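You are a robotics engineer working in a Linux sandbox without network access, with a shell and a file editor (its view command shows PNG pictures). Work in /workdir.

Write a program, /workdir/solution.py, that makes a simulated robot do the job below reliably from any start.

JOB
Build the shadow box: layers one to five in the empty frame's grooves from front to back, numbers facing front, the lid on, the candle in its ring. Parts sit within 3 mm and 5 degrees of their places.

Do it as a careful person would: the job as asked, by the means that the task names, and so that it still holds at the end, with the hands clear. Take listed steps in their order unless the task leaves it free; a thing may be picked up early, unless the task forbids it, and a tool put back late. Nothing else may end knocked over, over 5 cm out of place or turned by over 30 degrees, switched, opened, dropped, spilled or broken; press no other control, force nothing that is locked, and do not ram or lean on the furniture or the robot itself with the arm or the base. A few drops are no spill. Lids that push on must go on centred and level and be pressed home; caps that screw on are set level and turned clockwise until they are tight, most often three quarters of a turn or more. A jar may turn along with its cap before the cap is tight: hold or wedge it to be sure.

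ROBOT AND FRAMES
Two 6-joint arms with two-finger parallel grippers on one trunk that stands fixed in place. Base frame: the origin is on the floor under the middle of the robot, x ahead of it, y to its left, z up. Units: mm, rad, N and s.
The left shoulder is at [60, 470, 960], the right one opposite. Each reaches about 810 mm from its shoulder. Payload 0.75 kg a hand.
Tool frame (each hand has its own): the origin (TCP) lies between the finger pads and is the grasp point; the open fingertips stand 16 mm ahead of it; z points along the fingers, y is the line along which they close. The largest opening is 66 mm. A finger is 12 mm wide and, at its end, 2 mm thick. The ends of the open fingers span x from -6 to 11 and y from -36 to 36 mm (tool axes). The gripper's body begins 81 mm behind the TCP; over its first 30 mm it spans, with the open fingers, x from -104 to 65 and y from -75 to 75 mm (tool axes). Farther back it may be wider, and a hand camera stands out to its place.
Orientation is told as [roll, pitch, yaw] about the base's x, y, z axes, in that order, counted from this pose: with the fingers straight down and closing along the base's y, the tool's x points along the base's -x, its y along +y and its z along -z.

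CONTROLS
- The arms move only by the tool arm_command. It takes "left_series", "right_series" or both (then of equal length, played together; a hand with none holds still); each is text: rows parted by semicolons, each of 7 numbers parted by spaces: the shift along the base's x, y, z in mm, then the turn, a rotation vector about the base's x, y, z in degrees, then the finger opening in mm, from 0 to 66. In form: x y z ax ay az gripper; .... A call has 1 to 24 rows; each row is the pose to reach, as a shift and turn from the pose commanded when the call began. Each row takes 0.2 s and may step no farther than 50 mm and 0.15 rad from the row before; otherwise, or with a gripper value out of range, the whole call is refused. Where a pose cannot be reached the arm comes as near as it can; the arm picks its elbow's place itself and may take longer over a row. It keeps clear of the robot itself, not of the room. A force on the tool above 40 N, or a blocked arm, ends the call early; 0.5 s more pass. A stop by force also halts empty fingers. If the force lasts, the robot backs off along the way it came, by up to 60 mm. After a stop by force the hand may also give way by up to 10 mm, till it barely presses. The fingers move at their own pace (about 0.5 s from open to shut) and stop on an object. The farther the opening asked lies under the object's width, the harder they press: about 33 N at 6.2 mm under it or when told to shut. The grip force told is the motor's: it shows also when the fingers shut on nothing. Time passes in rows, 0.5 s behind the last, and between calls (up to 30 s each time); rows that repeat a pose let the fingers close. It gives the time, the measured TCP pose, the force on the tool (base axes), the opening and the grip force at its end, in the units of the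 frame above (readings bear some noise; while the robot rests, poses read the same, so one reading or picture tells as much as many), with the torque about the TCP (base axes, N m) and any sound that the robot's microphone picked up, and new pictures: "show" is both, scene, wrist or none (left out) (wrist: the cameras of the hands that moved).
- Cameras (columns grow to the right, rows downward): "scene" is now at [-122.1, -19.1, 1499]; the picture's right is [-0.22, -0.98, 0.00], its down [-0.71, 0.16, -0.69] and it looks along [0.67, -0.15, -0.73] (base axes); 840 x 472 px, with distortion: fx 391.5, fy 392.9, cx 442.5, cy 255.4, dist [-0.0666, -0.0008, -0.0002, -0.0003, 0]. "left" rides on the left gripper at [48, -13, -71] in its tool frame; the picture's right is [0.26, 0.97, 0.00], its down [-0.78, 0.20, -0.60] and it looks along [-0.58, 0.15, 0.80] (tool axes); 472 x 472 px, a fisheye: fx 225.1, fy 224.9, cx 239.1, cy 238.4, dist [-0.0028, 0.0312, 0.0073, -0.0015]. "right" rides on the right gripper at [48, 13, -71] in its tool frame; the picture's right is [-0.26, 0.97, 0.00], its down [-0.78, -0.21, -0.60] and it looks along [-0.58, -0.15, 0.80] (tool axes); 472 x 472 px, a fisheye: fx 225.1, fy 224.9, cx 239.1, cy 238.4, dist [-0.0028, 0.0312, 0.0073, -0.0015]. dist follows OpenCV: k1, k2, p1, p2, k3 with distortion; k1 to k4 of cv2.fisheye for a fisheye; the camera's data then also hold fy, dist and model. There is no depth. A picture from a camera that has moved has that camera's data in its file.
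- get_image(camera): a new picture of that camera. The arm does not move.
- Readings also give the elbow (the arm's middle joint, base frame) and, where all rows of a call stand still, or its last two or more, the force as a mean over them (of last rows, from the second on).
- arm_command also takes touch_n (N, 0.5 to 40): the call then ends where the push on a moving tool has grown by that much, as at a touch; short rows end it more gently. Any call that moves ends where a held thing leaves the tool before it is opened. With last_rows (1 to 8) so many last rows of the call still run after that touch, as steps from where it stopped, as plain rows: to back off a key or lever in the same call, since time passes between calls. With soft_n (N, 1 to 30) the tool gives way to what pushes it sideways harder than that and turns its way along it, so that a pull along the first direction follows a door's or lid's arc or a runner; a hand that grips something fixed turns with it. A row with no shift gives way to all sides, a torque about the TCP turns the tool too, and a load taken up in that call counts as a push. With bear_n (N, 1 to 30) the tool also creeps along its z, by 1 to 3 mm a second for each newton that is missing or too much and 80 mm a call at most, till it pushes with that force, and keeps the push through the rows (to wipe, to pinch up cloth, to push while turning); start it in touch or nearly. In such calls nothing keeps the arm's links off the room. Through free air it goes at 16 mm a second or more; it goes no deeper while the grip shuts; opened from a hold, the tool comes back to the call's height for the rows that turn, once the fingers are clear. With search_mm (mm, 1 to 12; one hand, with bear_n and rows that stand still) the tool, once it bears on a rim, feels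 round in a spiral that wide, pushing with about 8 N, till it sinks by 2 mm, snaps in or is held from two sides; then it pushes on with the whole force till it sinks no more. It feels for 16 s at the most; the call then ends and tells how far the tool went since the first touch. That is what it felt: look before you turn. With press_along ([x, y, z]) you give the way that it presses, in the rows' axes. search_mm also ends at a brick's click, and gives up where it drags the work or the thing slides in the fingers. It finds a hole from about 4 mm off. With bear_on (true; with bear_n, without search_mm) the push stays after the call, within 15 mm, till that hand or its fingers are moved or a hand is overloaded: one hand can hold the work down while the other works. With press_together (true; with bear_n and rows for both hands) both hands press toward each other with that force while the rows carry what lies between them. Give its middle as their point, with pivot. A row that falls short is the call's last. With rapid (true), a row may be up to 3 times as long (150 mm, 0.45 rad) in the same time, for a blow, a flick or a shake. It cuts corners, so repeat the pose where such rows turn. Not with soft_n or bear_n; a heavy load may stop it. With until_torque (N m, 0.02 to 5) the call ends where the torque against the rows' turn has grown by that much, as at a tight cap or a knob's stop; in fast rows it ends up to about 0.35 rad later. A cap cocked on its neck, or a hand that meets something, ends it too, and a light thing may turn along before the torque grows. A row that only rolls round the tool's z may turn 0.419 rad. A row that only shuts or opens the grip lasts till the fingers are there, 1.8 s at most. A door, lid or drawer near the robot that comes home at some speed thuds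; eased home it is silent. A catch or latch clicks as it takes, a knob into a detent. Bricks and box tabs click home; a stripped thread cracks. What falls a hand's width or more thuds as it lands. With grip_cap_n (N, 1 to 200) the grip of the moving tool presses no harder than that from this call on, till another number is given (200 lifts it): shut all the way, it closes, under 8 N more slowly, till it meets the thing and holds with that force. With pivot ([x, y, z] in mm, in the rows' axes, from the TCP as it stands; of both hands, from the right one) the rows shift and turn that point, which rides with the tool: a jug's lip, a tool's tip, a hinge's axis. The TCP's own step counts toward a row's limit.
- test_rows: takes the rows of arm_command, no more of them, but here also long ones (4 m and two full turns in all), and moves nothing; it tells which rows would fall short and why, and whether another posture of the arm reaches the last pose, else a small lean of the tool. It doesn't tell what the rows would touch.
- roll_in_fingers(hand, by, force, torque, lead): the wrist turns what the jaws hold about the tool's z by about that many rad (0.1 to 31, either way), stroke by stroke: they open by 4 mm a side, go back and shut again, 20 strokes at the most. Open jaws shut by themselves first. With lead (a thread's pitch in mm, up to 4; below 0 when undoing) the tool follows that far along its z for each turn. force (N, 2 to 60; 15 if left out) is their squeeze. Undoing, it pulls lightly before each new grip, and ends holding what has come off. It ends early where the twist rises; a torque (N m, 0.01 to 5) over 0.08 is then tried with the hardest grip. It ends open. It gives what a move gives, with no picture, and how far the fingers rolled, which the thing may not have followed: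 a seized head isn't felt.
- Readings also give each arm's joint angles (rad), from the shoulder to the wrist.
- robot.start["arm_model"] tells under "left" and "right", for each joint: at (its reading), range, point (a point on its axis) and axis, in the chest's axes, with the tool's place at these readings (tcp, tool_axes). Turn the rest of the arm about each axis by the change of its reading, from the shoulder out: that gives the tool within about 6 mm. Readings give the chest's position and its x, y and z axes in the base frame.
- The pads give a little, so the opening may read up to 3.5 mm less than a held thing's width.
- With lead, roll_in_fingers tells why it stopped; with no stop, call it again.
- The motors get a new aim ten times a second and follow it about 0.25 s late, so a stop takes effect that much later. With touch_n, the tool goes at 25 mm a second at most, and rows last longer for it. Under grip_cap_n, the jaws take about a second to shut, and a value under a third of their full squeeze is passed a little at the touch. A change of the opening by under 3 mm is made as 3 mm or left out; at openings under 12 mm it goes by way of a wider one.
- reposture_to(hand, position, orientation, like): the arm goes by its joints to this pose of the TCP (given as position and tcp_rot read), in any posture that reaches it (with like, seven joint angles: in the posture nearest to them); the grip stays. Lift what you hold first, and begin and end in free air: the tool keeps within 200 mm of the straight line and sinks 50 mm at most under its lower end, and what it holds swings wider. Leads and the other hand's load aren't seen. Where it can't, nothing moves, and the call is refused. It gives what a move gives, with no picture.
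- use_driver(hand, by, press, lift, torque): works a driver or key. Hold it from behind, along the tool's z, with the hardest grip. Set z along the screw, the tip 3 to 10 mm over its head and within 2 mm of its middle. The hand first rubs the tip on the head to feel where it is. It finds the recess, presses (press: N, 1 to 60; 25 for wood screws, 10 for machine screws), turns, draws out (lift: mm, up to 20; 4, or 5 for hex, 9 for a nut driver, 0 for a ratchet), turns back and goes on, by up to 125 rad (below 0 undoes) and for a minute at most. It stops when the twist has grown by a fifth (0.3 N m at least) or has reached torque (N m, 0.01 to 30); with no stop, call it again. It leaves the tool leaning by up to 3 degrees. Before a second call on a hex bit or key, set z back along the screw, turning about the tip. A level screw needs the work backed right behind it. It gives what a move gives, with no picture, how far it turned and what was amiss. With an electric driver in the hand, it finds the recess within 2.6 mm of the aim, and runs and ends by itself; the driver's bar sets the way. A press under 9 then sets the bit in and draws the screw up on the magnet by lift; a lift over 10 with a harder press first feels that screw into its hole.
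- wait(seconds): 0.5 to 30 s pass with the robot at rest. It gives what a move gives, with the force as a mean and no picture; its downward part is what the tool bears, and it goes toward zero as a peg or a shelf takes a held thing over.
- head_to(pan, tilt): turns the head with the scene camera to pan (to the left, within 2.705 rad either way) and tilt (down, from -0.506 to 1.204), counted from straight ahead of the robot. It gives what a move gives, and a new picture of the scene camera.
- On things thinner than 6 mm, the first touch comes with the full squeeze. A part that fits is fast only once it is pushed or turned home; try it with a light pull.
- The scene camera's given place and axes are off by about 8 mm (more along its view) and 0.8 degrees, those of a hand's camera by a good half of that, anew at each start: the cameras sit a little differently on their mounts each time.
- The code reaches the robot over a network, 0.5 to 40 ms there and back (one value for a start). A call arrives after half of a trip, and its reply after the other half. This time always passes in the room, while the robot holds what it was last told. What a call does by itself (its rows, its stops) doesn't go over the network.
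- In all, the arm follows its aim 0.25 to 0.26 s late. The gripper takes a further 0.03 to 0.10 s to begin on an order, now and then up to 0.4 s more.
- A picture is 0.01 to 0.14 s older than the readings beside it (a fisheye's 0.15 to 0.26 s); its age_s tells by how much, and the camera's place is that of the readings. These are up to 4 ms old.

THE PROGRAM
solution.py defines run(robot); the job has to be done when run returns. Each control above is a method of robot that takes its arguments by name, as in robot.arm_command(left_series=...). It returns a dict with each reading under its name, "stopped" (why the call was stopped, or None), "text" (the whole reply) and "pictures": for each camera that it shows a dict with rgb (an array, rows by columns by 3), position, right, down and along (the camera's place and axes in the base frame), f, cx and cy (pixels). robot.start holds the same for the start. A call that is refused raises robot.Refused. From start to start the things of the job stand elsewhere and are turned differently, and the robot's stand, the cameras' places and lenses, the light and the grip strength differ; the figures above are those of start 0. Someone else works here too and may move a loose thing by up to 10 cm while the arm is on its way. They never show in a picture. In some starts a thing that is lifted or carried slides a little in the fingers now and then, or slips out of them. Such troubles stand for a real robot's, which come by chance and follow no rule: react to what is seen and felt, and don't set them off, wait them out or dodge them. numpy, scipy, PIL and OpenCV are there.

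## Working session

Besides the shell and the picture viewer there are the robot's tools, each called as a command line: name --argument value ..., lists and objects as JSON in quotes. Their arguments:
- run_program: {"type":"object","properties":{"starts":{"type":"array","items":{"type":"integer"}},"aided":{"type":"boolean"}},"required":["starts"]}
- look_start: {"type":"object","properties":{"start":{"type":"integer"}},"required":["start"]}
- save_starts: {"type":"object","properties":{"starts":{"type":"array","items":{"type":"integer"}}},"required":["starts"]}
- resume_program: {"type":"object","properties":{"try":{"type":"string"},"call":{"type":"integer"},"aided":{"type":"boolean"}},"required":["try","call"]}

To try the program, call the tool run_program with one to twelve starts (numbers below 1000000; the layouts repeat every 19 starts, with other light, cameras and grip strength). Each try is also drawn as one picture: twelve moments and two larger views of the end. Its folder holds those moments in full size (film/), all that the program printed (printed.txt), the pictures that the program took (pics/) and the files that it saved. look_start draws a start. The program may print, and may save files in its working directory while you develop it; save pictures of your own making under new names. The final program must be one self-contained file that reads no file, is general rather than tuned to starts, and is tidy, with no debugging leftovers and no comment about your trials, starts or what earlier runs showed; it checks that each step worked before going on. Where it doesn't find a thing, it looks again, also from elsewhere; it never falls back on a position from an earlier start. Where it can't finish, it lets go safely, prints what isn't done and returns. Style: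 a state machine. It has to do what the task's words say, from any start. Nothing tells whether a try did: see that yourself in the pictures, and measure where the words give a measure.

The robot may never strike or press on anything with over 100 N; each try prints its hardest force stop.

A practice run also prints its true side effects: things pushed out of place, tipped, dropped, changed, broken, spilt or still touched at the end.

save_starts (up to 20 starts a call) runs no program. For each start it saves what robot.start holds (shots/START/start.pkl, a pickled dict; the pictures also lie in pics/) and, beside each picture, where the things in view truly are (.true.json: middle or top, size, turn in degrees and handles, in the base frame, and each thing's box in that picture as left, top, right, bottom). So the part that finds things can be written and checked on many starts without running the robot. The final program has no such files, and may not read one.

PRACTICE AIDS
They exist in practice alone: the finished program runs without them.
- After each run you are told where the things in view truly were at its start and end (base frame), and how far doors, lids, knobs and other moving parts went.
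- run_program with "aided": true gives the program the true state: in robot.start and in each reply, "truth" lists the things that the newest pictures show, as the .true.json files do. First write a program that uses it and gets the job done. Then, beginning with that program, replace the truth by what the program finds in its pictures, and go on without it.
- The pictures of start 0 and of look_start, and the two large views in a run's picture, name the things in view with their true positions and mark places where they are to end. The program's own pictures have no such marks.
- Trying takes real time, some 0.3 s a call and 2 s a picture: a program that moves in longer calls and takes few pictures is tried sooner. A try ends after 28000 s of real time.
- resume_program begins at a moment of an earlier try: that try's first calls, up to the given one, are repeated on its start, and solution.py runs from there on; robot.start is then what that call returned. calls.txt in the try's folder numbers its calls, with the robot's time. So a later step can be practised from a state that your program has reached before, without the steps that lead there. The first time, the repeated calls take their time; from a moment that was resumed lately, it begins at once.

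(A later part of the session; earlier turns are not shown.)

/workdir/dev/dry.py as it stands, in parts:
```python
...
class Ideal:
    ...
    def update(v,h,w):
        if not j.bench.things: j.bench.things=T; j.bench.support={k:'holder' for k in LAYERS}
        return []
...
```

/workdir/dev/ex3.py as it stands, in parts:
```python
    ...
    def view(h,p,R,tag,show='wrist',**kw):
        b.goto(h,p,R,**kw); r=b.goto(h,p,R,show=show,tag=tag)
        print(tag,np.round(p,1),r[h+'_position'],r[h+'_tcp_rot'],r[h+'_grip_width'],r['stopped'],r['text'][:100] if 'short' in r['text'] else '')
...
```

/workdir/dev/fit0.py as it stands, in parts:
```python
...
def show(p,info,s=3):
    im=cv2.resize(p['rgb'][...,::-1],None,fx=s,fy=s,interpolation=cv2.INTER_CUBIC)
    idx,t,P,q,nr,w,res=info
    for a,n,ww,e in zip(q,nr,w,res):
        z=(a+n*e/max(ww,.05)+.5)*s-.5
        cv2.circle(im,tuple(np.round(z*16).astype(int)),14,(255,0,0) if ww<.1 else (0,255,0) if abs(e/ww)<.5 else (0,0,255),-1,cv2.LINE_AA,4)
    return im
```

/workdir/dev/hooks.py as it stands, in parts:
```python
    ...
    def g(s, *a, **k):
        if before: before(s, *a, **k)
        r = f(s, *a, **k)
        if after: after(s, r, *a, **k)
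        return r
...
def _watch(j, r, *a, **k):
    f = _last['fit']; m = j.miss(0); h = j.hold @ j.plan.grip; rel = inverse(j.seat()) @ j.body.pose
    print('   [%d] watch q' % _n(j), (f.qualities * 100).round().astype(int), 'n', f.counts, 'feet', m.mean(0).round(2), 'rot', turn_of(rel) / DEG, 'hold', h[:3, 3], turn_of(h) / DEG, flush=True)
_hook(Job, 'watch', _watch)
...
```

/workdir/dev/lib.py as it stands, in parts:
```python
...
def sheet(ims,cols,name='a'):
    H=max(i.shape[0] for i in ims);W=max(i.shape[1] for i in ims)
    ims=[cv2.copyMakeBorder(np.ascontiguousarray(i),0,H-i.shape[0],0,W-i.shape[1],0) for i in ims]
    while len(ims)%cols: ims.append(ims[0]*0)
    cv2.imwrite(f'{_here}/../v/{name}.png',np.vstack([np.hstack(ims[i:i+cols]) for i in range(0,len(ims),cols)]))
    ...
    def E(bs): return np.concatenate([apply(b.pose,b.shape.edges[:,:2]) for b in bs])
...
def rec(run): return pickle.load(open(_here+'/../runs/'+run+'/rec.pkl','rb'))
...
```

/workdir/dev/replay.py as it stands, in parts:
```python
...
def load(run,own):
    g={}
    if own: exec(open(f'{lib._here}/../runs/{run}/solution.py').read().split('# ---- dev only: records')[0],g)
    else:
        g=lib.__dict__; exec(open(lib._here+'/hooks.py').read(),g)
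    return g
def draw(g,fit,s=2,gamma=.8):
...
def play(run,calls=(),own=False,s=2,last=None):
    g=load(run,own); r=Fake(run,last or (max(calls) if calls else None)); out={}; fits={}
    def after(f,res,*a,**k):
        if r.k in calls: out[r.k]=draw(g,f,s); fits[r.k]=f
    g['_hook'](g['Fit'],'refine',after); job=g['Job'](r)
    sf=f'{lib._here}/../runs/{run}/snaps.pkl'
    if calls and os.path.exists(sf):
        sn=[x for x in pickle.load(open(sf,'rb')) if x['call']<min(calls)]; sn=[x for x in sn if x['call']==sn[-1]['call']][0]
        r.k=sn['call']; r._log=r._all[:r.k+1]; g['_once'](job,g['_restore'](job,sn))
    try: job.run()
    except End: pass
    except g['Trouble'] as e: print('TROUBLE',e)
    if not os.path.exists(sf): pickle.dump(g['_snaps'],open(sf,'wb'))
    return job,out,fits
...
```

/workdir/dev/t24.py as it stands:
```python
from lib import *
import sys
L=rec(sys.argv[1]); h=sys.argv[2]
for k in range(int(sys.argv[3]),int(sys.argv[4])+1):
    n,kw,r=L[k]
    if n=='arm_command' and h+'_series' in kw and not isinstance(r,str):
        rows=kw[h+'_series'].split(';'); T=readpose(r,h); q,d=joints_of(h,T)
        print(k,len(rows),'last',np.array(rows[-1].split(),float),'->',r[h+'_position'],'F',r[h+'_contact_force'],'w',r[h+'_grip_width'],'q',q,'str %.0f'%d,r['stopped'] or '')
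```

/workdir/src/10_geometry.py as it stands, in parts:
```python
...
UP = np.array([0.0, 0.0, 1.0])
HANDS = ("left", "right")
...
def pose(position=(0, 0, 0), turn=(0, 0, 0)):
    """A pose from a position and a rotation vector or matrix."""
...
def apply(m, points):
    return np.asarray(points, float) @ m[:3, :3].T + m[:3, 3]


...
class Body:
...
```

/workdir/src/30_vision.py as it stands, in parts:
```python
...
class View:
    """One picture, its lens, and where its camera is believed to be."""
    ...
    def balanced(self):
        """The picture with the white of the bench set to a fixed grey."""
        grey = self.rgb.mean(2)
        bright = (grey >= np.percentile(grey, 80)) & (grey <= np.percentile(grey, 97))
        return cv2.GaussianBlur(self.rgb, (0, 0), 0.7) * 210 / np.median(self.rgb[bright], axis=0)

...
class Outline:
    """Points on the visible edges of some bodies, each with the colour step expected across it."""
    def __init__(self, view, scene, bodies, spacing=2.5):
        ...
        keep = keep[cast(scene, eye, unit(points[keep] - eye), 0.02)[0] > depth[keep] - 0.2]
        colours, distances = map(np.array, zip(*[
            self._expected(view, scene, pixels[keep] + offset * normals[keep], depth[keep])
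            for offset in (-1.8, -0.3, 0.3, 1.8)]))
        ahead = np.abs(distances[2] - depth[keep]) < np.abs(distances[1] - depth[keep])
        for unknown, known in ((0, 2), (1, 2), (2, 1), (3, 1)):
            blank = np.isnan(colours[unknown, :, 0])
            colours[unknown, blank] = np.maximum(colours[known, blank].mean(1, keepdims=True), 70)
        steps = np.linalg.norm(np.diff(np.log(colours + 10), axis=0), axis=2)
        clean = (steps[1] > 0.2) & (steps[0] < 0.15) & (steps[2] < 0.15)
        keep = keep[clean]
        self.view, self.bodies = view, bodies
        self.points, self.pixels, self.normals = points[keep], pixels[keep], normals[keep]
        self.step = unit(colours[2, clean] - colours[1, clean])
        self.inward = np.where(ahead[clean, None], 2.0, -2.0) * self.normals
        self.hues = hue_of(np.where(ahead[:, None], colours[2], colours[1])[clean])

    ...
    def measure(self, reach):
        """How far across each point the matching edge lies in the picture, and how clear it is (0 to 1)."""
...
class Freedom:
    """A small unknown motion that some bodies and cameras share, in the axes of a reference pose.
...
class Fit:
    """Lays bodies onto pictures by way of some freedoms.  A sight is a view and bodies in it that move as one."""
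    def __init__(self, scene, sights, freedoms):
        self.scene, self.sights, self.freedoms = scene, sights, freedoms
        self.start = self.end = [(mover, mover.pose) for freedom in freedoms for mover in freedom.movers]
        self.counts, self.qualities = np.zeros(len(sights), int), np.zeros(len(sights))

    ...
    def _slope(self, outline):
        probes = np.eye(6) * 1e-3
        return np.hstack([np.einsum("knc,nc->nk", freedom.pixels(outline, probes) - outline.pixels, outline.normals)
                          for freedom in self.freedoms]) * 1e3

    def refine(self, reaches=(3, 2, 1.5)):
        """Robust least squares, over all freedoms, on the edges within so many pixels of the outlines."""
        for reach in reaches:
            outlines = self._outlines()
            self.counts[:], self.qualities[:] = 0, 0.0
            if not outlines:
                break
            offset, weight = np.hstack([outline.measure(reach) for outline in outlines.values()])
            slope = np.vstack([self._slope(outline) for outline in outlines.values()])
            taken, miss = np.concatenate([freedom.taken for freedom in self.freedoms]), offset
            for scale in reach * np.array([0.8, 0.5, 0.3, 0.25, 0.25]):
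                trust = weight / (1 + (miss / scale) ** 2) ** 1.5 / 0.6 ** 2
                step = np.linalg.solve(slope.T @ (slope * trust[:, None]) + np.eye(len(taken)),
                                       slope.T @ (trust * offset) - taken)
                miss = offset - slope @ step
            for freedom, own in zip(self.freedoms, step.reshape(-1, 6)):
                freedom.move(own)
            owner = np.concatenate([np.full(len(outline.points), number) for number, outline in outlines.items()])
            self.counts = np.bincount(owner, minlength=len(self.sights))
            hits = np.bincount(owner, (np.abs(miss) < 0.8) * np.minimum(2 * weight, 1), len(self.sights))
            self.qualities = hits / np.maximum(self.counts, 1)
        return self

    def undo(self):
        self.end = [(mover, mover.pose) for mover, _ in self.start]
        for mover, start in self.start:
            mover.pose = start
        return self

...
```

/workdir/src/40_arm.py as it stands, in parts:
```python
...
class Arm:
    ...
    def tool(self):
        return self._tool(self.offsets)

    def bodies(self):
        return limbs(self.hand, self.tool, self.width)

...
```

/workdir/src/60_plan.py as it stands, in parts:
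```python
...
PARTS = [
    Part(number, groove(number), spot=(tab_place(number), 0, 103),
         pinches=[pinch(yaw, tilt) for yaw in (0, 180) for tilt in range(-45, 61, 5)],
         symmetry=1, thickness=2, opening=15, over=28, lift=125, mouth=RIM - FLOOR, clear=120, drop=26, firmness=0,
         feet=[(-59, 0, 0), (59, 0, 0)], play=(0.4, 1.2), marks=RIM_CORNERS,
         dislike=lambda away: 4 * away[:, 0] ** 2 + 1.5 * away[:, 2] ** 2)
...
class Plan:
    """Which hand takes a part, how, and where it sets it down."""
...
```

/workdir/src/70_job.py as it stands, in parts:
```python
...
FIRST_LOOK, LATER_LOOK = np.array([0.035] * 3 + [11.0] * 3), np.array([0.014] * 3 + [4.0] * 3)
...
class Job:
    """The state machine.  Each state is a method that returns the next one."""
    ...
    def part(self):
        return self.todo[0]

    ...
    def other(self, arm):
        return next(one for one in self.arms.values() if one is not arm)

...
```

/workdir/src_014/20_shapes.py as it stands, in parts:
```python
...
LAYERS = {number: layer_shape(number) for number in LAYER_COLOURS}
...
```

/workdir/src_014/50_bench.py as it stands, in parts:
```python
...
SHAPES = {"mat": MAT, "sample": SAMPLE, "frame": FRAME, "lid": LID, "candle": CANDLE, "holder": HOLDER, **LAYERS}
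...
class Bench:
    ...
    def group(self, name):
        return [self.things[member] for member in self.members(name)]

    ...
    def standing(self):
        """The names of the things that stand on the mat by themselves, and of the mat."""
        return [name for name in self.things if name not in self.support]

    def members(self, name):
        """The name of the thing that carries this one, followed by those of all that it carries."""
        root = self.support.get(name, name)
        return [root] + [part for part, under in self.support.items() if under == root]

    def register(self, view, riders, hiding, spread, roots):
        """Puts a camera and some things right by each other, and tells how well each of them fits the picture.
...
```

```bash
cd /workdir && cat > dev/moves.py <<'EOF'
"""moves.py RUN : when things truly moved (aided runs), with the state at that time"""
from lib import *
import sys
for run in sys.argv[1:]:
    R=rec(run); sn=pickle.load(open(f'{_here if "_here" in globals() else "dev"}/../runs/{run}/snaps.pkl','rb')); last={}; print('==',run)
    for k,(n,kw,r) in enumerate(R):
        if isinstance(r,str): continue
        for t in r.get('truth') or []:
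            if t['name'] in ('empty shadow frame','slotted layer holder','glued sample scene','teal project mat'):
                v=np.r_[t['centre'],t['yaw']]; o=last.get(t['name'])
                if o is None or np.abs(v-o[1]).max()>2.5:
                    if o is not None: print(' ',t['name'].split()[-1],'calls',o[0],k,v-o[1],[(s['call'],s['state'],s['todo'][0]) for s in sn if o[0]-3<=s['call']<k][-4:])
                    last[t['name']]=(k,v)
                else: last[t['name']]=(k,o[1])
EOF
python dev/moves.py 016_start6 016_start13 016_start18 | cut -c1-200
```

```text
== 016_start6
  holder calls 29 30 [-3.  3.  0.  1.] [(29, 'lift', 1)]
  holder calls 76 77 [-3.  2.  0.  1.] [(76, 'lift', 2)]
  holder calls 128 129 [-3. -3.  0.  0.] [(128, 'lift', 3)]
  holder calls 175 176 [-3. -4.  0. -1.] [(175, 'lift', 4)]
  holder calls 222 223 [-2. -5.  0.  0.] [(222, 'lift', 5)]
  frame calls 327 328 [-5. -4.  0. -4.] [(327, 'back_off', 'candle')]
  frame calls 391 392 [-6. -4.  0. -3.] [(391, 'back_off', 'candle')]
  frame calls 426 427 [-5. -3.  0. -4.] [(425, 'back_off', 'candle')]
  frame calls 457 458 [-4. -3.  0. -2.] [(457, 'back_off', 'candle')]
  frame calls 493 494 [-4. -2.  0. -3.] [(492, 'back_off', 'candle')]
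  frame calls 526 527 [-4. -3.  0. -2.] [(525, 'back_off', 'candle')]
  frame calls 563 564 [-4. -2.  0. -3.] [(562, 'back_off', 'candle')]
  frame calls 595 596 [-4. -2.  0. -3.] [(595, 'release', 'candle')]
== 016_start13
  holder calls 31 32 [-4.  3.  0.  1.] [(31, 'lift', 1)]
  holder calls 80 81 [-4.  1.  0.  1.] [(80, 'lift', 2)]
  holder calls 130 131 [-1. -3.  0.  1.] [(130, 'lift', 3)]
  holder calls 174 175 [-6.  4.  0.  0.] [(174, 'lift', 4)]
  holder calls 222 223 [-2. -5.  0.  0.] [(222, 'lift', 5)]
  frame calls 359 360 [-5. -3.  0. -2.] [(359, 'back_off', 'candle')]
  frame calls 393 394 [-3. -3.  0. -2.] [(393, 'back_off', 'candle')]
  frame calls 425 426 [-3. -3.  0. -2.] [(425, 'back_off', 'candle')]
  frame calls 456 457 [-4. -3.  0. -3.] [(456, 'back_off', 'candle')]
  frame calls 514 515 [-5. -3.  0. -3.] [(514, 'back_off', 'candle')]
== 016_start18
  holder calls 30 31 [-3. -6.  0.  1.] [(30, 'lift', 1)]
  holder calls 217 218 [-2. -5.  0. -1.] [(217, 'lift', 3)]
  holder calls 265 266 [-2. -3.  0.  0.] [(265, 'lift', 4)]
  holder calls 322 323 [-2. -4.  0.  0.] [(322, 'lift', 5)]
  frame calls 431 432 [-1. -3.  0. -2.] [(431, 'release', 'candle')]
```

```bash
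cd /workdir && grep -B6 Trouble runs/016_start18/printed.txt | head -30 | cut -c1-150; grep -B5 Trouble runs/016_start16/printed.txt | head -7| cut -c1-150; python dev/t24.py 016_start0 right 327 346 | cut -c1-220
```

```text
   reg mat 0.91 holder 0.87 3 0.89 4 0.95 5 0.97 cam [-0.  -0.1 -0.   0.1 -0.8 -0.6]
   [124] tool-grip [-1.5  2.5 31. ] [-0.6  1.  -0.3]
      settle x1 right [1.3 0.4 0.9] Fz 1.7
   reg mat 0.56 frame 0.42 holder 0.46 3 0.38 4 0.42 5 0.52 cam [-0.   0.   0.  -0.  -0.5  0.1]
   reg mat 0.55 frame 0.46 holder 0.46 3 0.38 4 0.42 5 0.52 cam [-0.   0.   0.  -0.  -0.6  0.1]
   reg mat 0.56 frame 0.42 holder 0.46 3 0.38 4 0.42 5 0.52 cam [-0.   0.   0.  -0.1 -0.6  0.1]
Trouble with layer 3: the holder is not where it was
--
   reg mat 0.80 holder 0.71 3 0.61 4 0.86 5 0.66 cam [ 0.  -0.1 -0.   0.2 -0.9 -0.6]
   [140] tool-grip [-0.6  0.5 27.5] [-0.1 -0.2 -0.1]
      settle x1 right [ 0.8 -1.4  1.2] Fz 1.3
   reg mat 0.58 frame 0.44 holder 0.50 3 0.43 4 0.46 5 0.56 cam [ 0.1 -0.  -0.   0.3 -0.1  0.3]
   reg mat 0.58 frame 0.44 holder 0.50 3 0.43 4 0.46 5 0.56 cam [ 0.1 -0.  -0.   0.3 -0.1  0.3]
   reg mat 0.58 frame 0.44 holder 0.50 3 0.43 4 0.46 5 0.56 cam [ 0.1 -0.  -0.   0.3 -0.1  0.3]
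Trouble with layer 3: the holder is not where it was
--
   reg mat 0.91 holder 0.88 3 0.93 4 0.96 5 0.98 cam [-0.  -0.1 -0.1  0.2 -1.  -0.6]
   [154] tool-grip [-0.5  1.9 29.5] [-0.7  0.5 -0.1]
      settle x1 right [-0.1  0.6 -0.8] Fz 1.1
   reg mat 0.51 frame 0.43 holder 0.44 3 0.36 4 0.38 5 0.48 cam [-0.   0.   0.  -0.1 -0.2  0. ]
   reg mat 0.52 frame 0.43 holder 0.44 3 0.37 4 0.38 5 0.48 cam [-0.   0.   0.  -0.  -0.2  0. ]
   reg mat 0.51 frame 0.43 holder 0.44 3 0.37 4 0.38 5 0.48 cam [-0.   0.   0.  -0.1 -0.2  0. ]
Trouble with layer 3: the holder is not where it was
--
   reg mat 0.95 holder 0.82 3 0.95 4 0.80 5 0.98 cam [ 0.   0.   0.1  0.2 -0.6 -0.7]
   [168] tool-grip [-1.3  2.9 33.3] [-0.7  0.8 -0. ]
      settle x1 right [-0.2 -0.2  0. ] Fz 1.5
   reg mat 0.51 frame 0.39 holder 0.46 3 0.36 4 0.38 5 0.47 cam [-0.  -0.1 -0.   0.2 -0.3  0.2]
   reg mat 0.51 frame 0.39 holder 0.46 3 0.36 4 0.39 5 0.47 cam [-0.  -0.1 -0.   0.2 -0.3  0.2]
   reg mat 0.51 frame 0.39 holder 0.46 3 0.36 4 0.39 5 0.47 cam [-0.  -0.1 -0.   0.2 -0.3  0.2]
   [208] tool-grip [ 0.2 -0.4 29.1] [-0.3 -0.4 -0.4]
      settle x1 left [-0.6 -1.3  0.5] Fz 1.4
   reg mat 0.98 frame 0.71 holder 0.49 5 0.64 cam [ 0.2  0.1  0.1 -0.6  0.1 -0.6]
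   reg mat 0.99 frame 0.71 holder 0.49 5 0.64 cam [ 0.2  0.1  0.1 -0.7  0.1 -0.6]
   reg mat 0.99 frame 0.71 holder 0.49 5 0.64 cam [ 0.2  0.1  0.1 -0.7  0.1 -0.7]
Trouble with layer 5: the holder is not where it was
--
328 4 last [-0.08 -0.13 25.    0.    0.    0.07  0.  ] -> [468.3, -109.9, 833.1] F [-4.7, -4.8, -1.1] w 28.4 q [ 0.7   1.06  0.61  0.06  1.7  -2.89] str 593 
329 4 last [-0.07 -0.15 25.   -0.   -0.    0.08  0.  ] -> [468.7, -109.8, 853.5] F [-2.7, -3.7, -2.7] w 28.4 q [ 0.7   1.06  0.53  0.06  1.78 -2.89] str 598 
330 4 last [-0.05 -0.19 25.   -0.01 -0.01  0.1   0.  ] -> [470.7, -108.6, 887.8] F [-6.5, -5.8, -1.8] w 28.4 q [ 0.7   1.07  0.4   0.06  1.89 -2.88] str 603 
331 4 last [-1.61 -1.71 24.45 -0.03 -0.03  0.16  0.  ] -> [468.4, -110.7, 911.0] F [-3.2, -2.6, -1.8] w 28.4 q [ 0.7   1.07  0.31  0.06  1.97 -2.88] str 605 
332 4 last [-3.9  -3.56 23.5  -0.03 -0.02  0.11  0.  ] -> [466.4, -113.0, 926.6] F [-2.8, -2.0, -0.2] w 28.4 q [ 0.7   1.07  0.26  0.06  2.02 -2.88] str 606 
333 4 last [-4.88 -4.33 22.96 -0.02 -0.02  0.08  0.  ] -> [461.6, -117.1, 937.6] F [4.2, 3.5, -2.2] w 28.4 q [ 0.7   1.04  0.29  0.06  2.04 -2.88] str 605 
334 4 last [-4.85 -4.37 22.83 -0.03 -0.03  0.1   0.  ] -> [457.6, -120.9, 951.2] F [2.8, 2.1, -2.1] w 28.4 q [ 0.7   1.01  0.3   0.06  2.07 -2.88] str 605 
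335 4 last [-5.07 -4.58 22.56 -0.03 -0.03  0.1   0.  ] -> [452.1, -125.2, 975.3] F [5.4, 5.1, -1.8] w 28.4 q [ 0.7   0.97  0.3   0.06  2.1  -2.87] str 605 
338 24 last [  10.06 -159.57   73.64   -9.24   -6.89  -70.07    0.  ] -> [464.1, -282.4, 1055.7] F [8.0, 3.7, 2.9] w 28.4 q [ 0.43  0.45  0.95  0.02  1.92 -1.94] str 563 
339 24 last [ -79.62 -139.05   21.37   -7.35   -3.59  -71.23    0.  ] -> [383.7, -422.4, 1084.9] F [5.2, 0.2, 2.4] w 28.4 q [ 0.15 -0.01  1.51  0.    1.78 -0.98] str 480 
340 22 last [-107.54  -67.91  -32.05   -4.01   -1.94  -61.73    0.  ] -> [274.6, -490.8, 1057.6] F [4.5, -0.1, 2.1] w 28.4 q [-0.1  -0.42  1.99  0.01  1.65 -0.14] str 378 
342 24 last [153.55  86.45  28.96   4.55  -5.17  66.71   0.  ] -> [426.1, -406.3, 1083.5] F [-4.6, -0.5, -3.9] w 28.4 q [ 0.15  0.06  1.42  0.05  1.68 -1.04] str 496 
343 24 last [ 94.63 159.07 -36.57   2.46  -6.36  66.9    0.  ] -> [521.8, -246.6, 1044.8] F [-8.1, -3.2, -3.2] w 28.4 q [ 0.42  0.57  0.78  0.08  1.75 -1.93] str 580 
344 24 last [ -35.08  133.98 -145.08   -2.38    6.99   63.      0.  ] -> [527.8, -141.2, 996.0] F [-2.5, -2.5, -0.7] w 28.4 q [ 0.58  0.95  0.26  0.1   1.87 -2.44] str 606 
345 24 last [ -31.95 -174.45   67.62   -1.93    6.    -65.5     0.  ] -> [498.1, -312.8, 1056.8] F [7.9, 2.8, 2.3] w 28.4 q [ 0.32  0.38  1.06  0.05  1.7  -1.59] str 551 
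346 24 last [-116.91 -129.46    7.64   -2.02    4.45  -63.67    0.  ] -> [381.0, -443.4, 1073.5] F [4.5, -0.2, 1.8] w 28.4 q [ 0.07 -0.1   1.64  0.02  1.64 -0.73] str 455 
```

```bash
cd /workdir && cat > dev/show.py <<'EOF'
"""show.py RUN:call ... : replays and draws the last fit after each call, compactly"""
import sys,io,contextlib
from replay import *
ims=[]
for a in sys.argv[1:]:
    run,call=a.split(':'); buf=io.StringIO()
    import subprocess
    with contextlib.redirect_stdout(buf): job,out,fits=play(run,[int(call)],s=1.5)
    print(a,'\n'.join(l[:170] for l in buf.getvalue().splitlines()[-2:]))
    ims+=out.get(int(call),[])
sheet(ims,min(len(ims),3 if len(ims)!=4 else 2))
EOF
python - <<'EOF'
p='/workdir/dev/replay.py'; s=open(p).read()
s=s.replace("g=lib.__dict__; exec(open(lib._here+'/hooks.py').read(),g)","g=lib.__dict__\n        if '_hook' not in g: exec(open(lib._here+'/hooks.py').read(),g)")
s=s.replace("    g['_hook'](g['Fit'],'refine',after); job=g['Job'](r)","    keep=g['Fit'].refine,g['Fit'].redo\n    g['_hook'](g['Fit'],'refine',after); g['_hook'](g['Fit'],'redo',after); job=g['Job'](r)")
s=s.replace("    if not os.path.exists(sf): pickle","    g['Fit'].refine,g['Fit'].redo=keep\n    if not os.path.exists(sf): pickle")
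open(p,'w').write(s)
EOF
OMP_NUM_THREADS=1 python dev/show.py 016_start18:126 016_start16:210 016_start0:327 016_start13:359
```

```text
016_start18:126 Trouble with layer 3: the holder is not where it was
[126 6s] back_off 3
016_start16:210 Trouble with layer 5: the holder is not where it was
[210 11s] back_off 5
016_start0:327 Trouble with the candle: it or the frame is not where it should be
[327 13s] back_off candle
016_start13:359 Trouble with the candle: it or the frame is not where it should be
[359 15s] back_off candle
```

View /workdir/v/a.png

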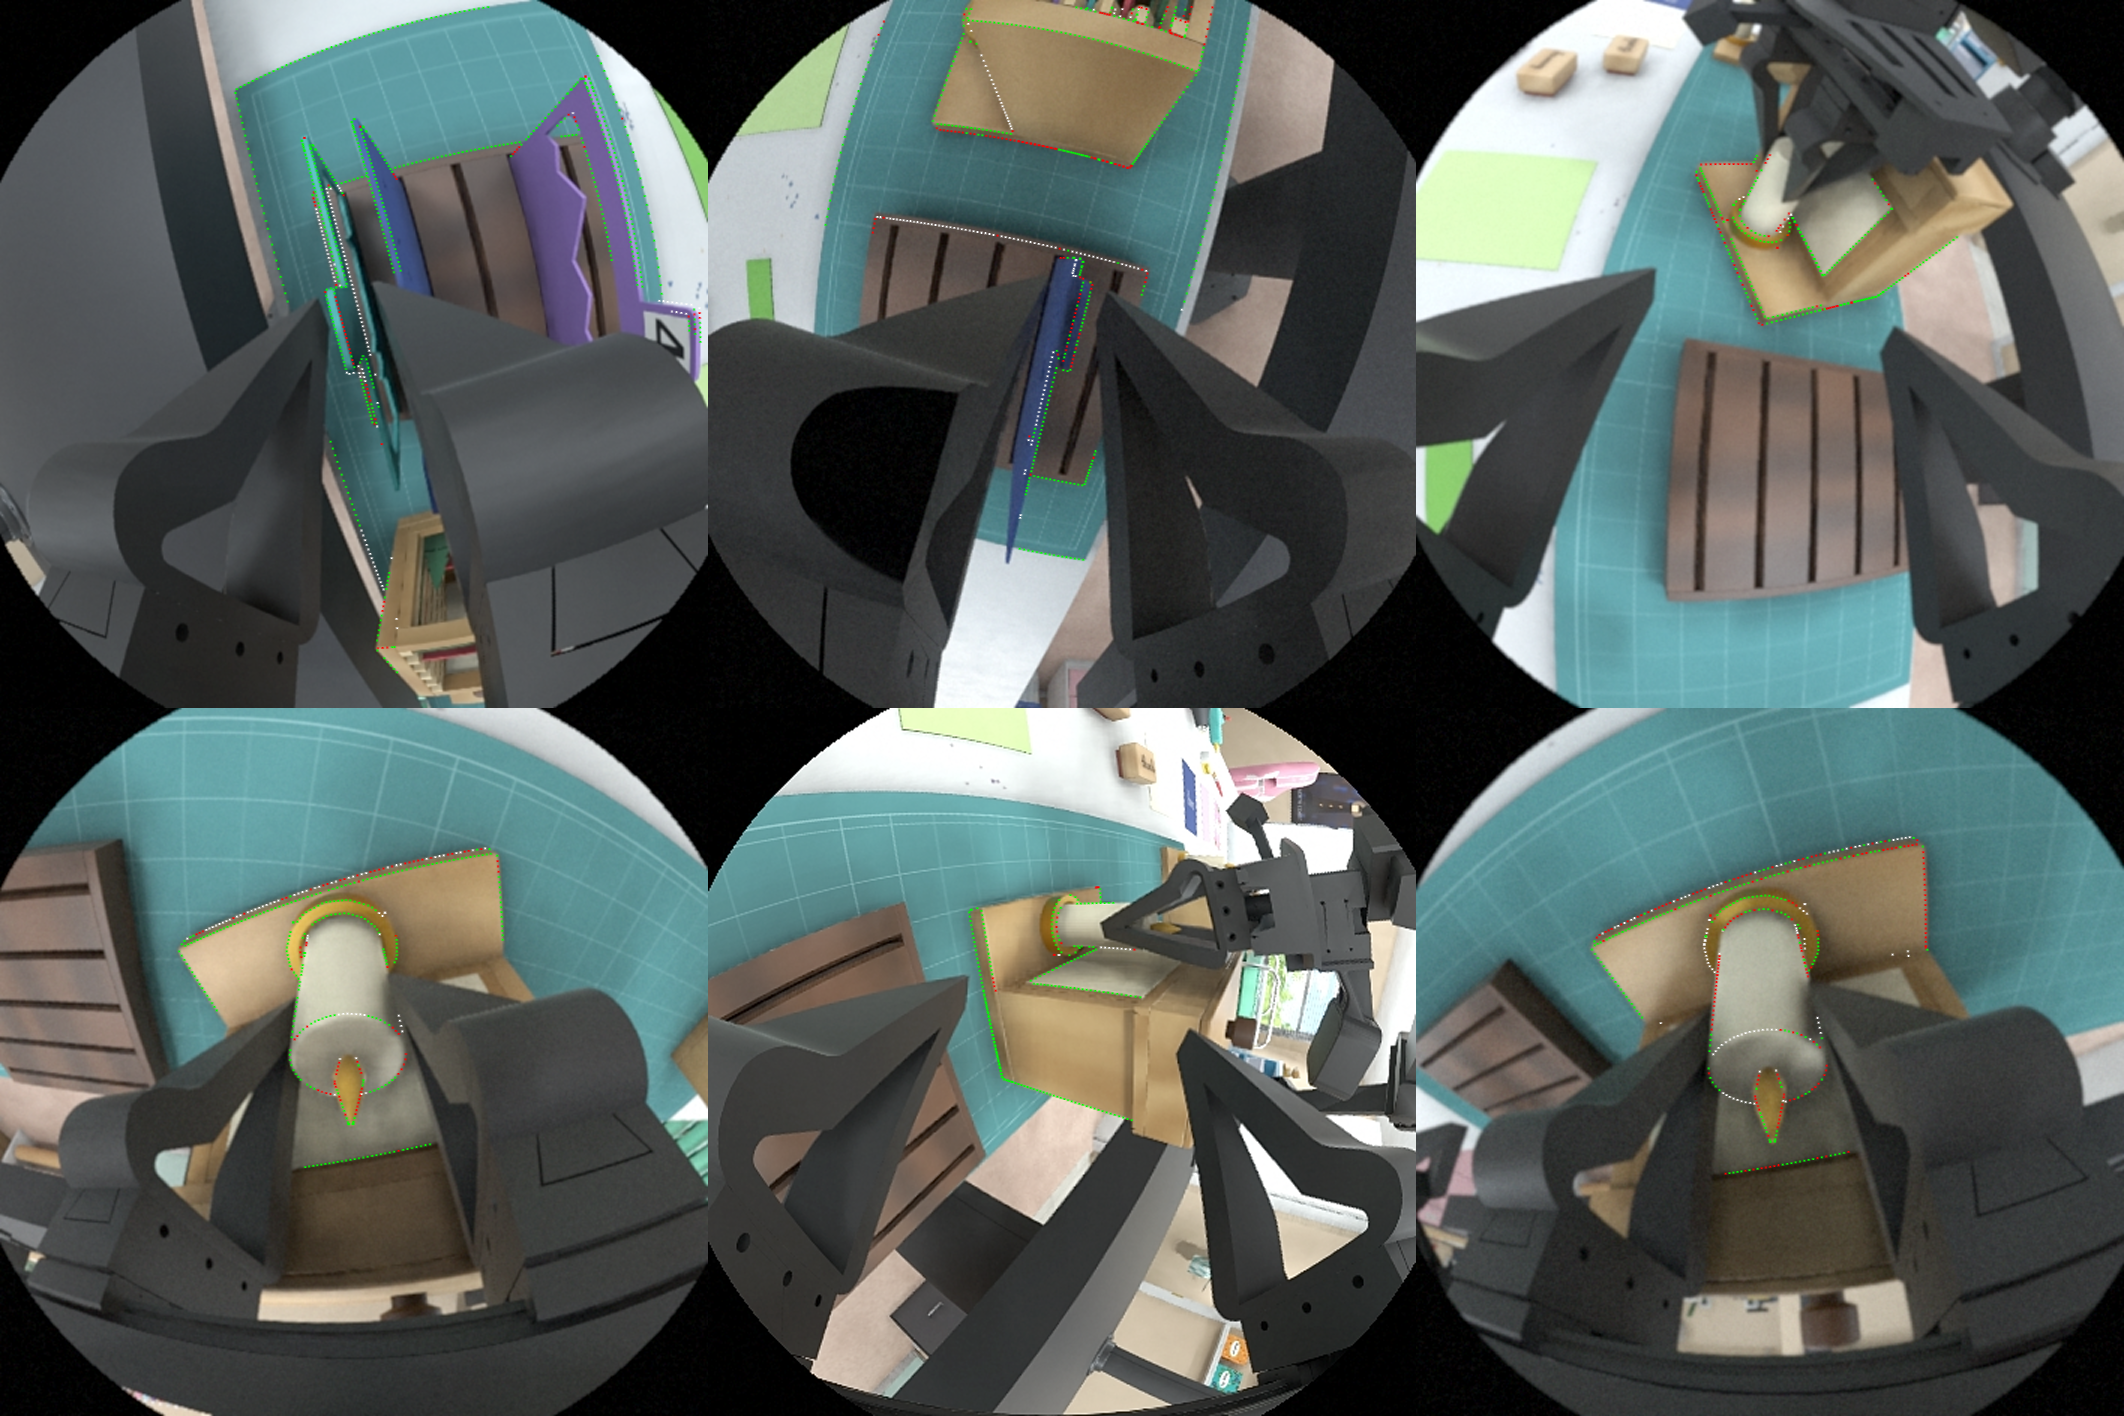

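```bash
cd /workdir
cat > dev/data.py <<'EOF'
"""dataset of hand pictures with fitted states, from snapshots"""
from lib import *
import lib
class _R:
    def __init__(s,st): s.start=st
def cases(run,states=None):
    R=rec(run); sn=pickle.load(open(f'{lib._here}/../runs/{run}/snaps.pkl','rb')); done=set()
    for s in sn:
        if states and s['state'] not in states: continue
        for h in HANDS:
            k=s['call']
            while k>0 and not (R[k][0]=='get_image' and R[k][1]['camera']==h):
                if R[k][0]=='arm_command' and any(x.endswith('series') and (x.startswith(h) or s['job']['hold'] is not None) for x in R[k][1]): k=0
                k-=1
            if k<=8 or k in done or s['call']-k>2: continue
            done.add(k); j=Job(_R(R[0][2])); j.bench.things={n:Body(SHAPES[n],p.copy()) for n,p in s['things'].items()}; j.bench.support=dict(s['bench']['support'])
            for g,a in j.arms.items(): vars(a).update(s['arms'][g])
            a=j.arms[h]; v=View(R[k][2]['pictures'][h]); v.pose=a.tool@a.mount
            j.hold=s['job']['hold']; j.todo=[p for p in PARTS if p.name in s['todo']]
            if s['plan']: j.plan=Plan.__new__(Plan); vars(j.plan).update({'base':'frame',**s['plan']})
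            yield dict(run=run,call=k,state=s['state'],job=j,arm=a,view=v,truth={t['name']:t for t in R[k][2].get('truth') or []})
RUNS16=['016_start%d'%i for i in (0,3,5,6,7,13,16,18)]; RUNS14=['014_start%d'%i for i in (2,4,8,10)]
EOF
cat > dev/t27.py <<'EOF'
from data import *
import collections,sys
S=collections.defaultdict(list)
for run in RUNS16+RUNS14:
  for i,c in enumerate(cases(run,('grasp','align','insert','release'))):
    if i%2: continue
    j,v=c['job'],c['view']; scene=j.bench.bodies()+[b for a in j.arms.values() for b in a.bodies()]
    for n in ('frame','holder','lid','candle'):
        b=j.bench.things[n]
        if np.linalg.norm(b.middle-v.pose[:3,3])>300: continue
        f=Fit(scene,[(v,[b])],[Freedom([b],pose(b.middle),(.003,.003,.005,.7,.7,.7))]).refine((2.5,1.5)); o=Outline(v,scene,[b])
        if len(o.points)>60 and f.quality>.4:
            off,w=o.measure(3); d=np.linalg.norm(o.points-v.pose[:3,3],axis=1); out=-off*np.sign((o.inward*o.normals).sum(1))*d/v.focal[0]
            P=apply(inverse(b.pose),o.points); E=b.shape.edges; u=E[:,1]-E[:,0]
            t=np.clip(np.einsum('nec,ec->ne',P[:,None]-E[:,0],u)/(u*u).sum(1),0,1); e=np.linalg.norm(P[:,None]-E[:,0]-t[...,None]*u,axis=2).argmin(1)
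            for ee,oo,ww,p in zip(e,out,w,P):
                a,bb=E[ee,0],E[ee,1]
                if n=='candle' or (n=='lid' and np.hypot(*a[:2])<11): key=('r%.0f z%.0f-%.0f'%(np.hypot(*a[:2]),min(a[2],bb[2]),max(a[2],bb[2])))
                elif n=='frame' and np.hypot(a[0],a[1]-92)<23: key=('ring r%.0f z%.0f-%.0f'%(np.hypot(a[0],a[1]-92),min(a[2],bb[2]),max(a[2],bb[2])))
                else: key=' '.join('%.0f'%(abs(x) if (k==0 or n!='frame' and k==1) else x) if abs(x-y)<.01 else '*' for k,(x,y) in enumerate(zip(a,bb)))
                S[n,key].append((oo,ww))
        f.undo()
for k in sorted(S,key=lambda k:(k[0],-len(S[k]))):
    a=np.array(S[k]); g=a[:,1]>.25
    if len(a)>500: print('%-7s %-20s n %6d found %.2f out %+.2f mad %.2f'%(*k,len(a),g.mean(),np.median(a[g,0]),np.median(abs(a[g,0]-np.median(a[g,0])))))
EOF
python - <<'EOF'
p='/workdir/src/30_vision.py'; s=open(p).read()
s=s.replace('''        grey = self.rgb.mean(2)
        bright = (grey >= np.percentile(grey, 80)) & (grey <= np.percentile(grey, 97))
''','''        pale = self.rgb.min(2)
        bright = pale >= 0.8 * np.percentile(pale, 97)
''')
open(p,'w').write(s)
EOF
time OMP_NUM_THREADS=1 python dev/t27.py
```

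```text
candle  r15 z68-68           n   3763 found 0.83 out -0.05 mad 0.12
candle  r15 z0-68            n   3234 found 0.95 out +0.09 mad 0.08
candle  r0 z76-88            n   1432 found 0.91 out +0.21 mad 0.21
candle  r15 z0-0             n    951 found 1.00 out -0.09 mad 0.13
frame   * 115 10             n   5765 found 0.99 out -0.19 mad 0.18
frame   * 0 106              n   4738 found 0.94 out +0.03 mad 0.11
frame   * 66 21              n   4631 found 1.00 out +0.03 mad 0.36
frame   * 115 0              n   4286 found 0.97 out -0.37 mad 0.61
frame   * 66 106             n   4149 found 0.87 out -0.01 mad 0.16
frame   ring r22 z21-21      n   3431 found 0.94 out +0.00 mad 0.15
frame   70 * 10              n   3396 found 1.00 out +0.19 mad 0.18
frame   * 0 0                n   3355 found 0.98 out +0.04 mad 0.36
frame   70 * 106             n   3288 found 0.94 out -0.00 mad 0.15
frame   70 66 *              n   3031 found 0.92 out +0.08 mad 0.17
frame   * 6 106              n   2973 found 0.97 out +0.12 mad 0.17
frame   70 0 *               n   2827 found 0.99 out -0.03 mad 0.18
frame   * 60 106             n   2785 found 0.99 out +0.06 mad 0.13
frame   60 * 106             n   2764 found 0.89 out -0.15 mad 0.34
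frame   * 0 21               n   2033 found 0.91 out +0.61 mad 0.36
frame   ring r17 z21-21      n   2029 found 0.99 out +0.06 mad 0.40
frame   54 66 *              n   1950 found 0.98 out +0.01 mad 0.10
frame   * 66 95              n   1940 found 1.00 out -0.02 mad 0.11
frame   70 * 0               n   1798 found 0.95 out -0.09 mad 0.54
frame   * 0 95               n   1787 found 0.76 out +0.08 mad 0.13
frame   54 6 *               n   1535 found 0.71 out +0.94 mad 1.69
frame   * 60 95              n   1110 found 0.91 out -0.02 mad 0.15
frame   54 * 99              n   1079 found 0.81 out -0.61 mad 1.32
frame   * 6 21               n    996 found 0.99 out -0.09 mad 0.19
frame   54 * 106             n    858 found 0.98 out +0.12 mad 0.24
frame   * 6 95               n    708 found 0.88 out -0.62 mad 0.49
frame   54 60 *              n    607 found 0.79 out +0.19 mad 3.01
frame   ring r22 z5-21       n    603 found 0.87 out -0.09 mad 0.24
holder  66 * 21              n   5659 found 0.89 out +0.05 mad 0.17
holder  * 75 21              n   4339 found 0.88 out +0.04 mad 0.16
holder  66 * 0               n    958 found 0.84 out +0.04 mad 0.15
holder  * 75 0               n    675 found 0.91 out -0.01 mad 0.26
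lid     * 37 34              n   5942 found 0.96 out +0.00 mad 0.10
lid     74 * 34              n   1880 found 0.97 out +0.02 mad 0.12
lid     r10 z53-53           n   1429 found 0.93 out -0.17 mad 0.29
lid     r10 z30-53           n   1297 found 0.70 out +0.10 mad 0.42
lid     * 37 0               n   1187 found 0.94 out +0.08 mad 0.19
lid     74 37 *              n    787 found 0.91 out -0.01 mad 0.18
real	0m45.870s
user	0m42.466s
sys	0m1.852s
```

```bash
cd /workdir && cat > dev/t28.py <<'EOF'
"""quality of right and wrong fits"""
from data import *
import sys,collections
rng=np.random.default_rng(1); S=collections.defaultdict(list)
runs=(RUNS16+RUNS14)[int(sys.argv[1])::2]
for run in runs:
  for i,c in enumerate(cases(run,('grasp','lift','back_off','post_watcher'))):
    j,v,a=c['job'],c['view'],c['arm']
    if c['state']=='back_off' and j.hold is not None: continue
    name=j.part.name; b=j.bench
    if b.support.get(name)=='hand':
        if name in LAYERS: b.support[name]='holder'
        else: del b.support[name]
    root=b.members(name)[0]; keep={n:t.pose.copy() for n,t in b.things.items()}; vp=v.pose.copy()
    near=[o for o in b.standing() if o=='mat' or np.linalg.norm(b.things[o].middle-b.things[root].middle)<260]
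    if root=='holder' and c['state']!='back_off' and i%3: continue
    for wrong in (0,1,1):
        for n in keep: b.things[n].pose=keep[n].copy()
        v.pose=vp.copy(); m=b.things[root].middle; ang=rng.uniform(0,6.3); d=rng.uniform(12,70)
        if wrong:
            M=pose(m+[d*np.cos(ang),d*np.sin(ang),0],UP*rng.normal(0,.1))@pose(-m)
            for t in b.group(root): t.pose=M@t.pose
        fit,q=b.register(v,a.bodies(),j.other(a).bodies(),LATER_LOOK,near)
        err=np.linalg.norm(apply(inverse(v.pose),b.things[name].middle)-apply(inverse(vp),Body(SHAPES[name],keep[name]).middle))
        S[root,'right' if err<3 or not wrong else 'wrong'].append((q.get(root,0),q.get(name,0),err,run,c['call']))
pickle.dump(dict(S),open('/tmp/S%s.pkl'%sys.argv[1],'wb'))
EOF
cat > dev/t29.py <<'EOF'
import pickle,numpy as np
A,B=[pickle.load(open('/tmp/S%d.pkl'%i,'rb')) for i in (0,1)]
for k in sorted(set(A)|set(B)):
    x=sorted(A.get(k,[])+B.get(k,[]),reverse=k[1]=='wrong'); print(k,len(x),' '.join('%.2f/%.2f(%.0f)'%e[:3] for e in x[:9]),'median %.2f'%x[len(x)//2][0], x[0][3:])
EOF
python - <<'EOF'
p='/workdir/src/30_vision.py'; s=open(p).read()
s=s.replace('''        steps = np.linalg.norm(np.diff(np.log(colours + 10), axis=0), axis=2)
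''','''        ratios = np.diff(np.log(colours + 10), axis=0)
        steps = np.linalg.norm(ratios, axis=2)
''')
s=s.replace('''        self.inward = np.where(''','''        self.slack = np.hypot(1, 0.5 * view.focal[0] / depth[keep])  # near by, the model's own errors show
        tint, brightness = ratios[1, clean].std(1), np.abs(ratios[1, clean].mean(1))
        self.sureness = np.clip(np.maximum(tint / 0.12, (brightness - 0.5) / 0.4), 0.25, 1)  # mere shading may not show
        self.inward = np.where(''')
s=s.replace('''            offset, weight = np.hstack([outline.measure(reach) for outline in outlines.values()])
            slope = np.vstack([self._slope(outline) for outline in outlines.values()])
''','''            offset, weight, slack, sureness = np.hstack([(*outline.measure(reach), outline.slack, outline.sureness)
                                                         for outline in outlines.values()])
            slope = np.vstack([self._slope(outline) for outline in outlines.values()]) / slack[:, None]
            offset /= slack
''')
s=s.replace('''            self.counts = np.bincount(owner, minlength=len(self.sights))
            hits = np.bincount(owner, (np.abs(miss) < 0.8) * np.minimum(2 * weight, 1), len(self.sights))
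''','''            self.counts = np.bincount(owner, sureness, len(self.sights))
            hits = np.bincount(owner, (np.abs(miss) < 0.75) * np.minimum(2 * weight, 1) * sureness, len(self.sights))
''').replace('self.counts, self.qualities = np.zeros(len(sights), int), np.zeros(len(sights))','self.counts, self.qualities = np.zeros((2, len(sights)))').replace('self.counts[:], self.qualities[:] = 0, 0.0','self.counts, self.qualities = np.zeros((2, len(self.sights)))')
open(p,'w').write(s)
EOF
sed -i "s/'n', f.counts, 'feet'/'n', f.counts.round().astype(int), 'feet'/" dev/hooks.py
time (OMP_NUM_THREADS=1 timeout 560 python dev/t28.py 0 & OMP_NUM_THREADS=1 timeout 560 python dev/t28.py 1; wait); python dev/t29.py
```

```text
('candle', 'right') 27 0.79/0.79(0) 0.83/0.83(0) 0.84/0.84(0) 0.85/0.85(0) 0.91/0.91(0) 0.93/0.93(0) 0.93/0.93(0) 0.93/0.93(0) 0.94/0.94(0) median 0.95 ('014_start2', 340)
('candle', 'wrong') 12 0.23/0.23(16) 0.13/0.13(30) 0.12/0.12(16) 0.12/0.12(52) 0.06/0.06(48) 0.04/0.04(38) 0.03/0.03(47) 0.01/0.01(59) 0.01/0.01(43) median 0.03 ('016_start16', 354)
('holder', 'right') 70 0.45/0.66(2) 0.47/0.09(2) 0.47/0.68(1) 0.50/0.09(2) 0.53/0.79(1) 0.54/0.76(0) 0.54/0.80(0) 0.54/0.79(0) 0.59/0.55(1) median 0.78 ('016_start16', 237)
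('holder', 'wrong') 38 0.58/0.69(5) 0.43/0.44(34) 0.42/0.19(14) 0.34/0.36(31) 0.31/0.00(45) 0.28/0.20(24) 0.26/0.35(31) 0.26/0.25(28) 0.25/0.16(74) median 0.14 ('016_start18', 152)
('lid', 'right') 24 0.22/0.22(5) 0.98/0.98(0) 0.98/0.98(0) 0.98/0.98(0) 0.98/0.98(0) 0.98/0.98(0) 0.99/0.99(0) 0.99/0.99(0) 0.99/0.99(0) median 0.99 ('014_start2', 226)
('lid', 'wrong') 18 0.69/0.69(10) 0.67/0.67(34) 0.64/0.64(19) 0.61/0.61(7) 0.51/0.51(37) 0.48/0.48(19) 0.48/0.48(47) 0.43/0.43(21) 0.31/0.31(26) median 0.24 ('014_start4', 251)
real	2m5.580s
user	3m46.474s
sys	0m1.273s
```

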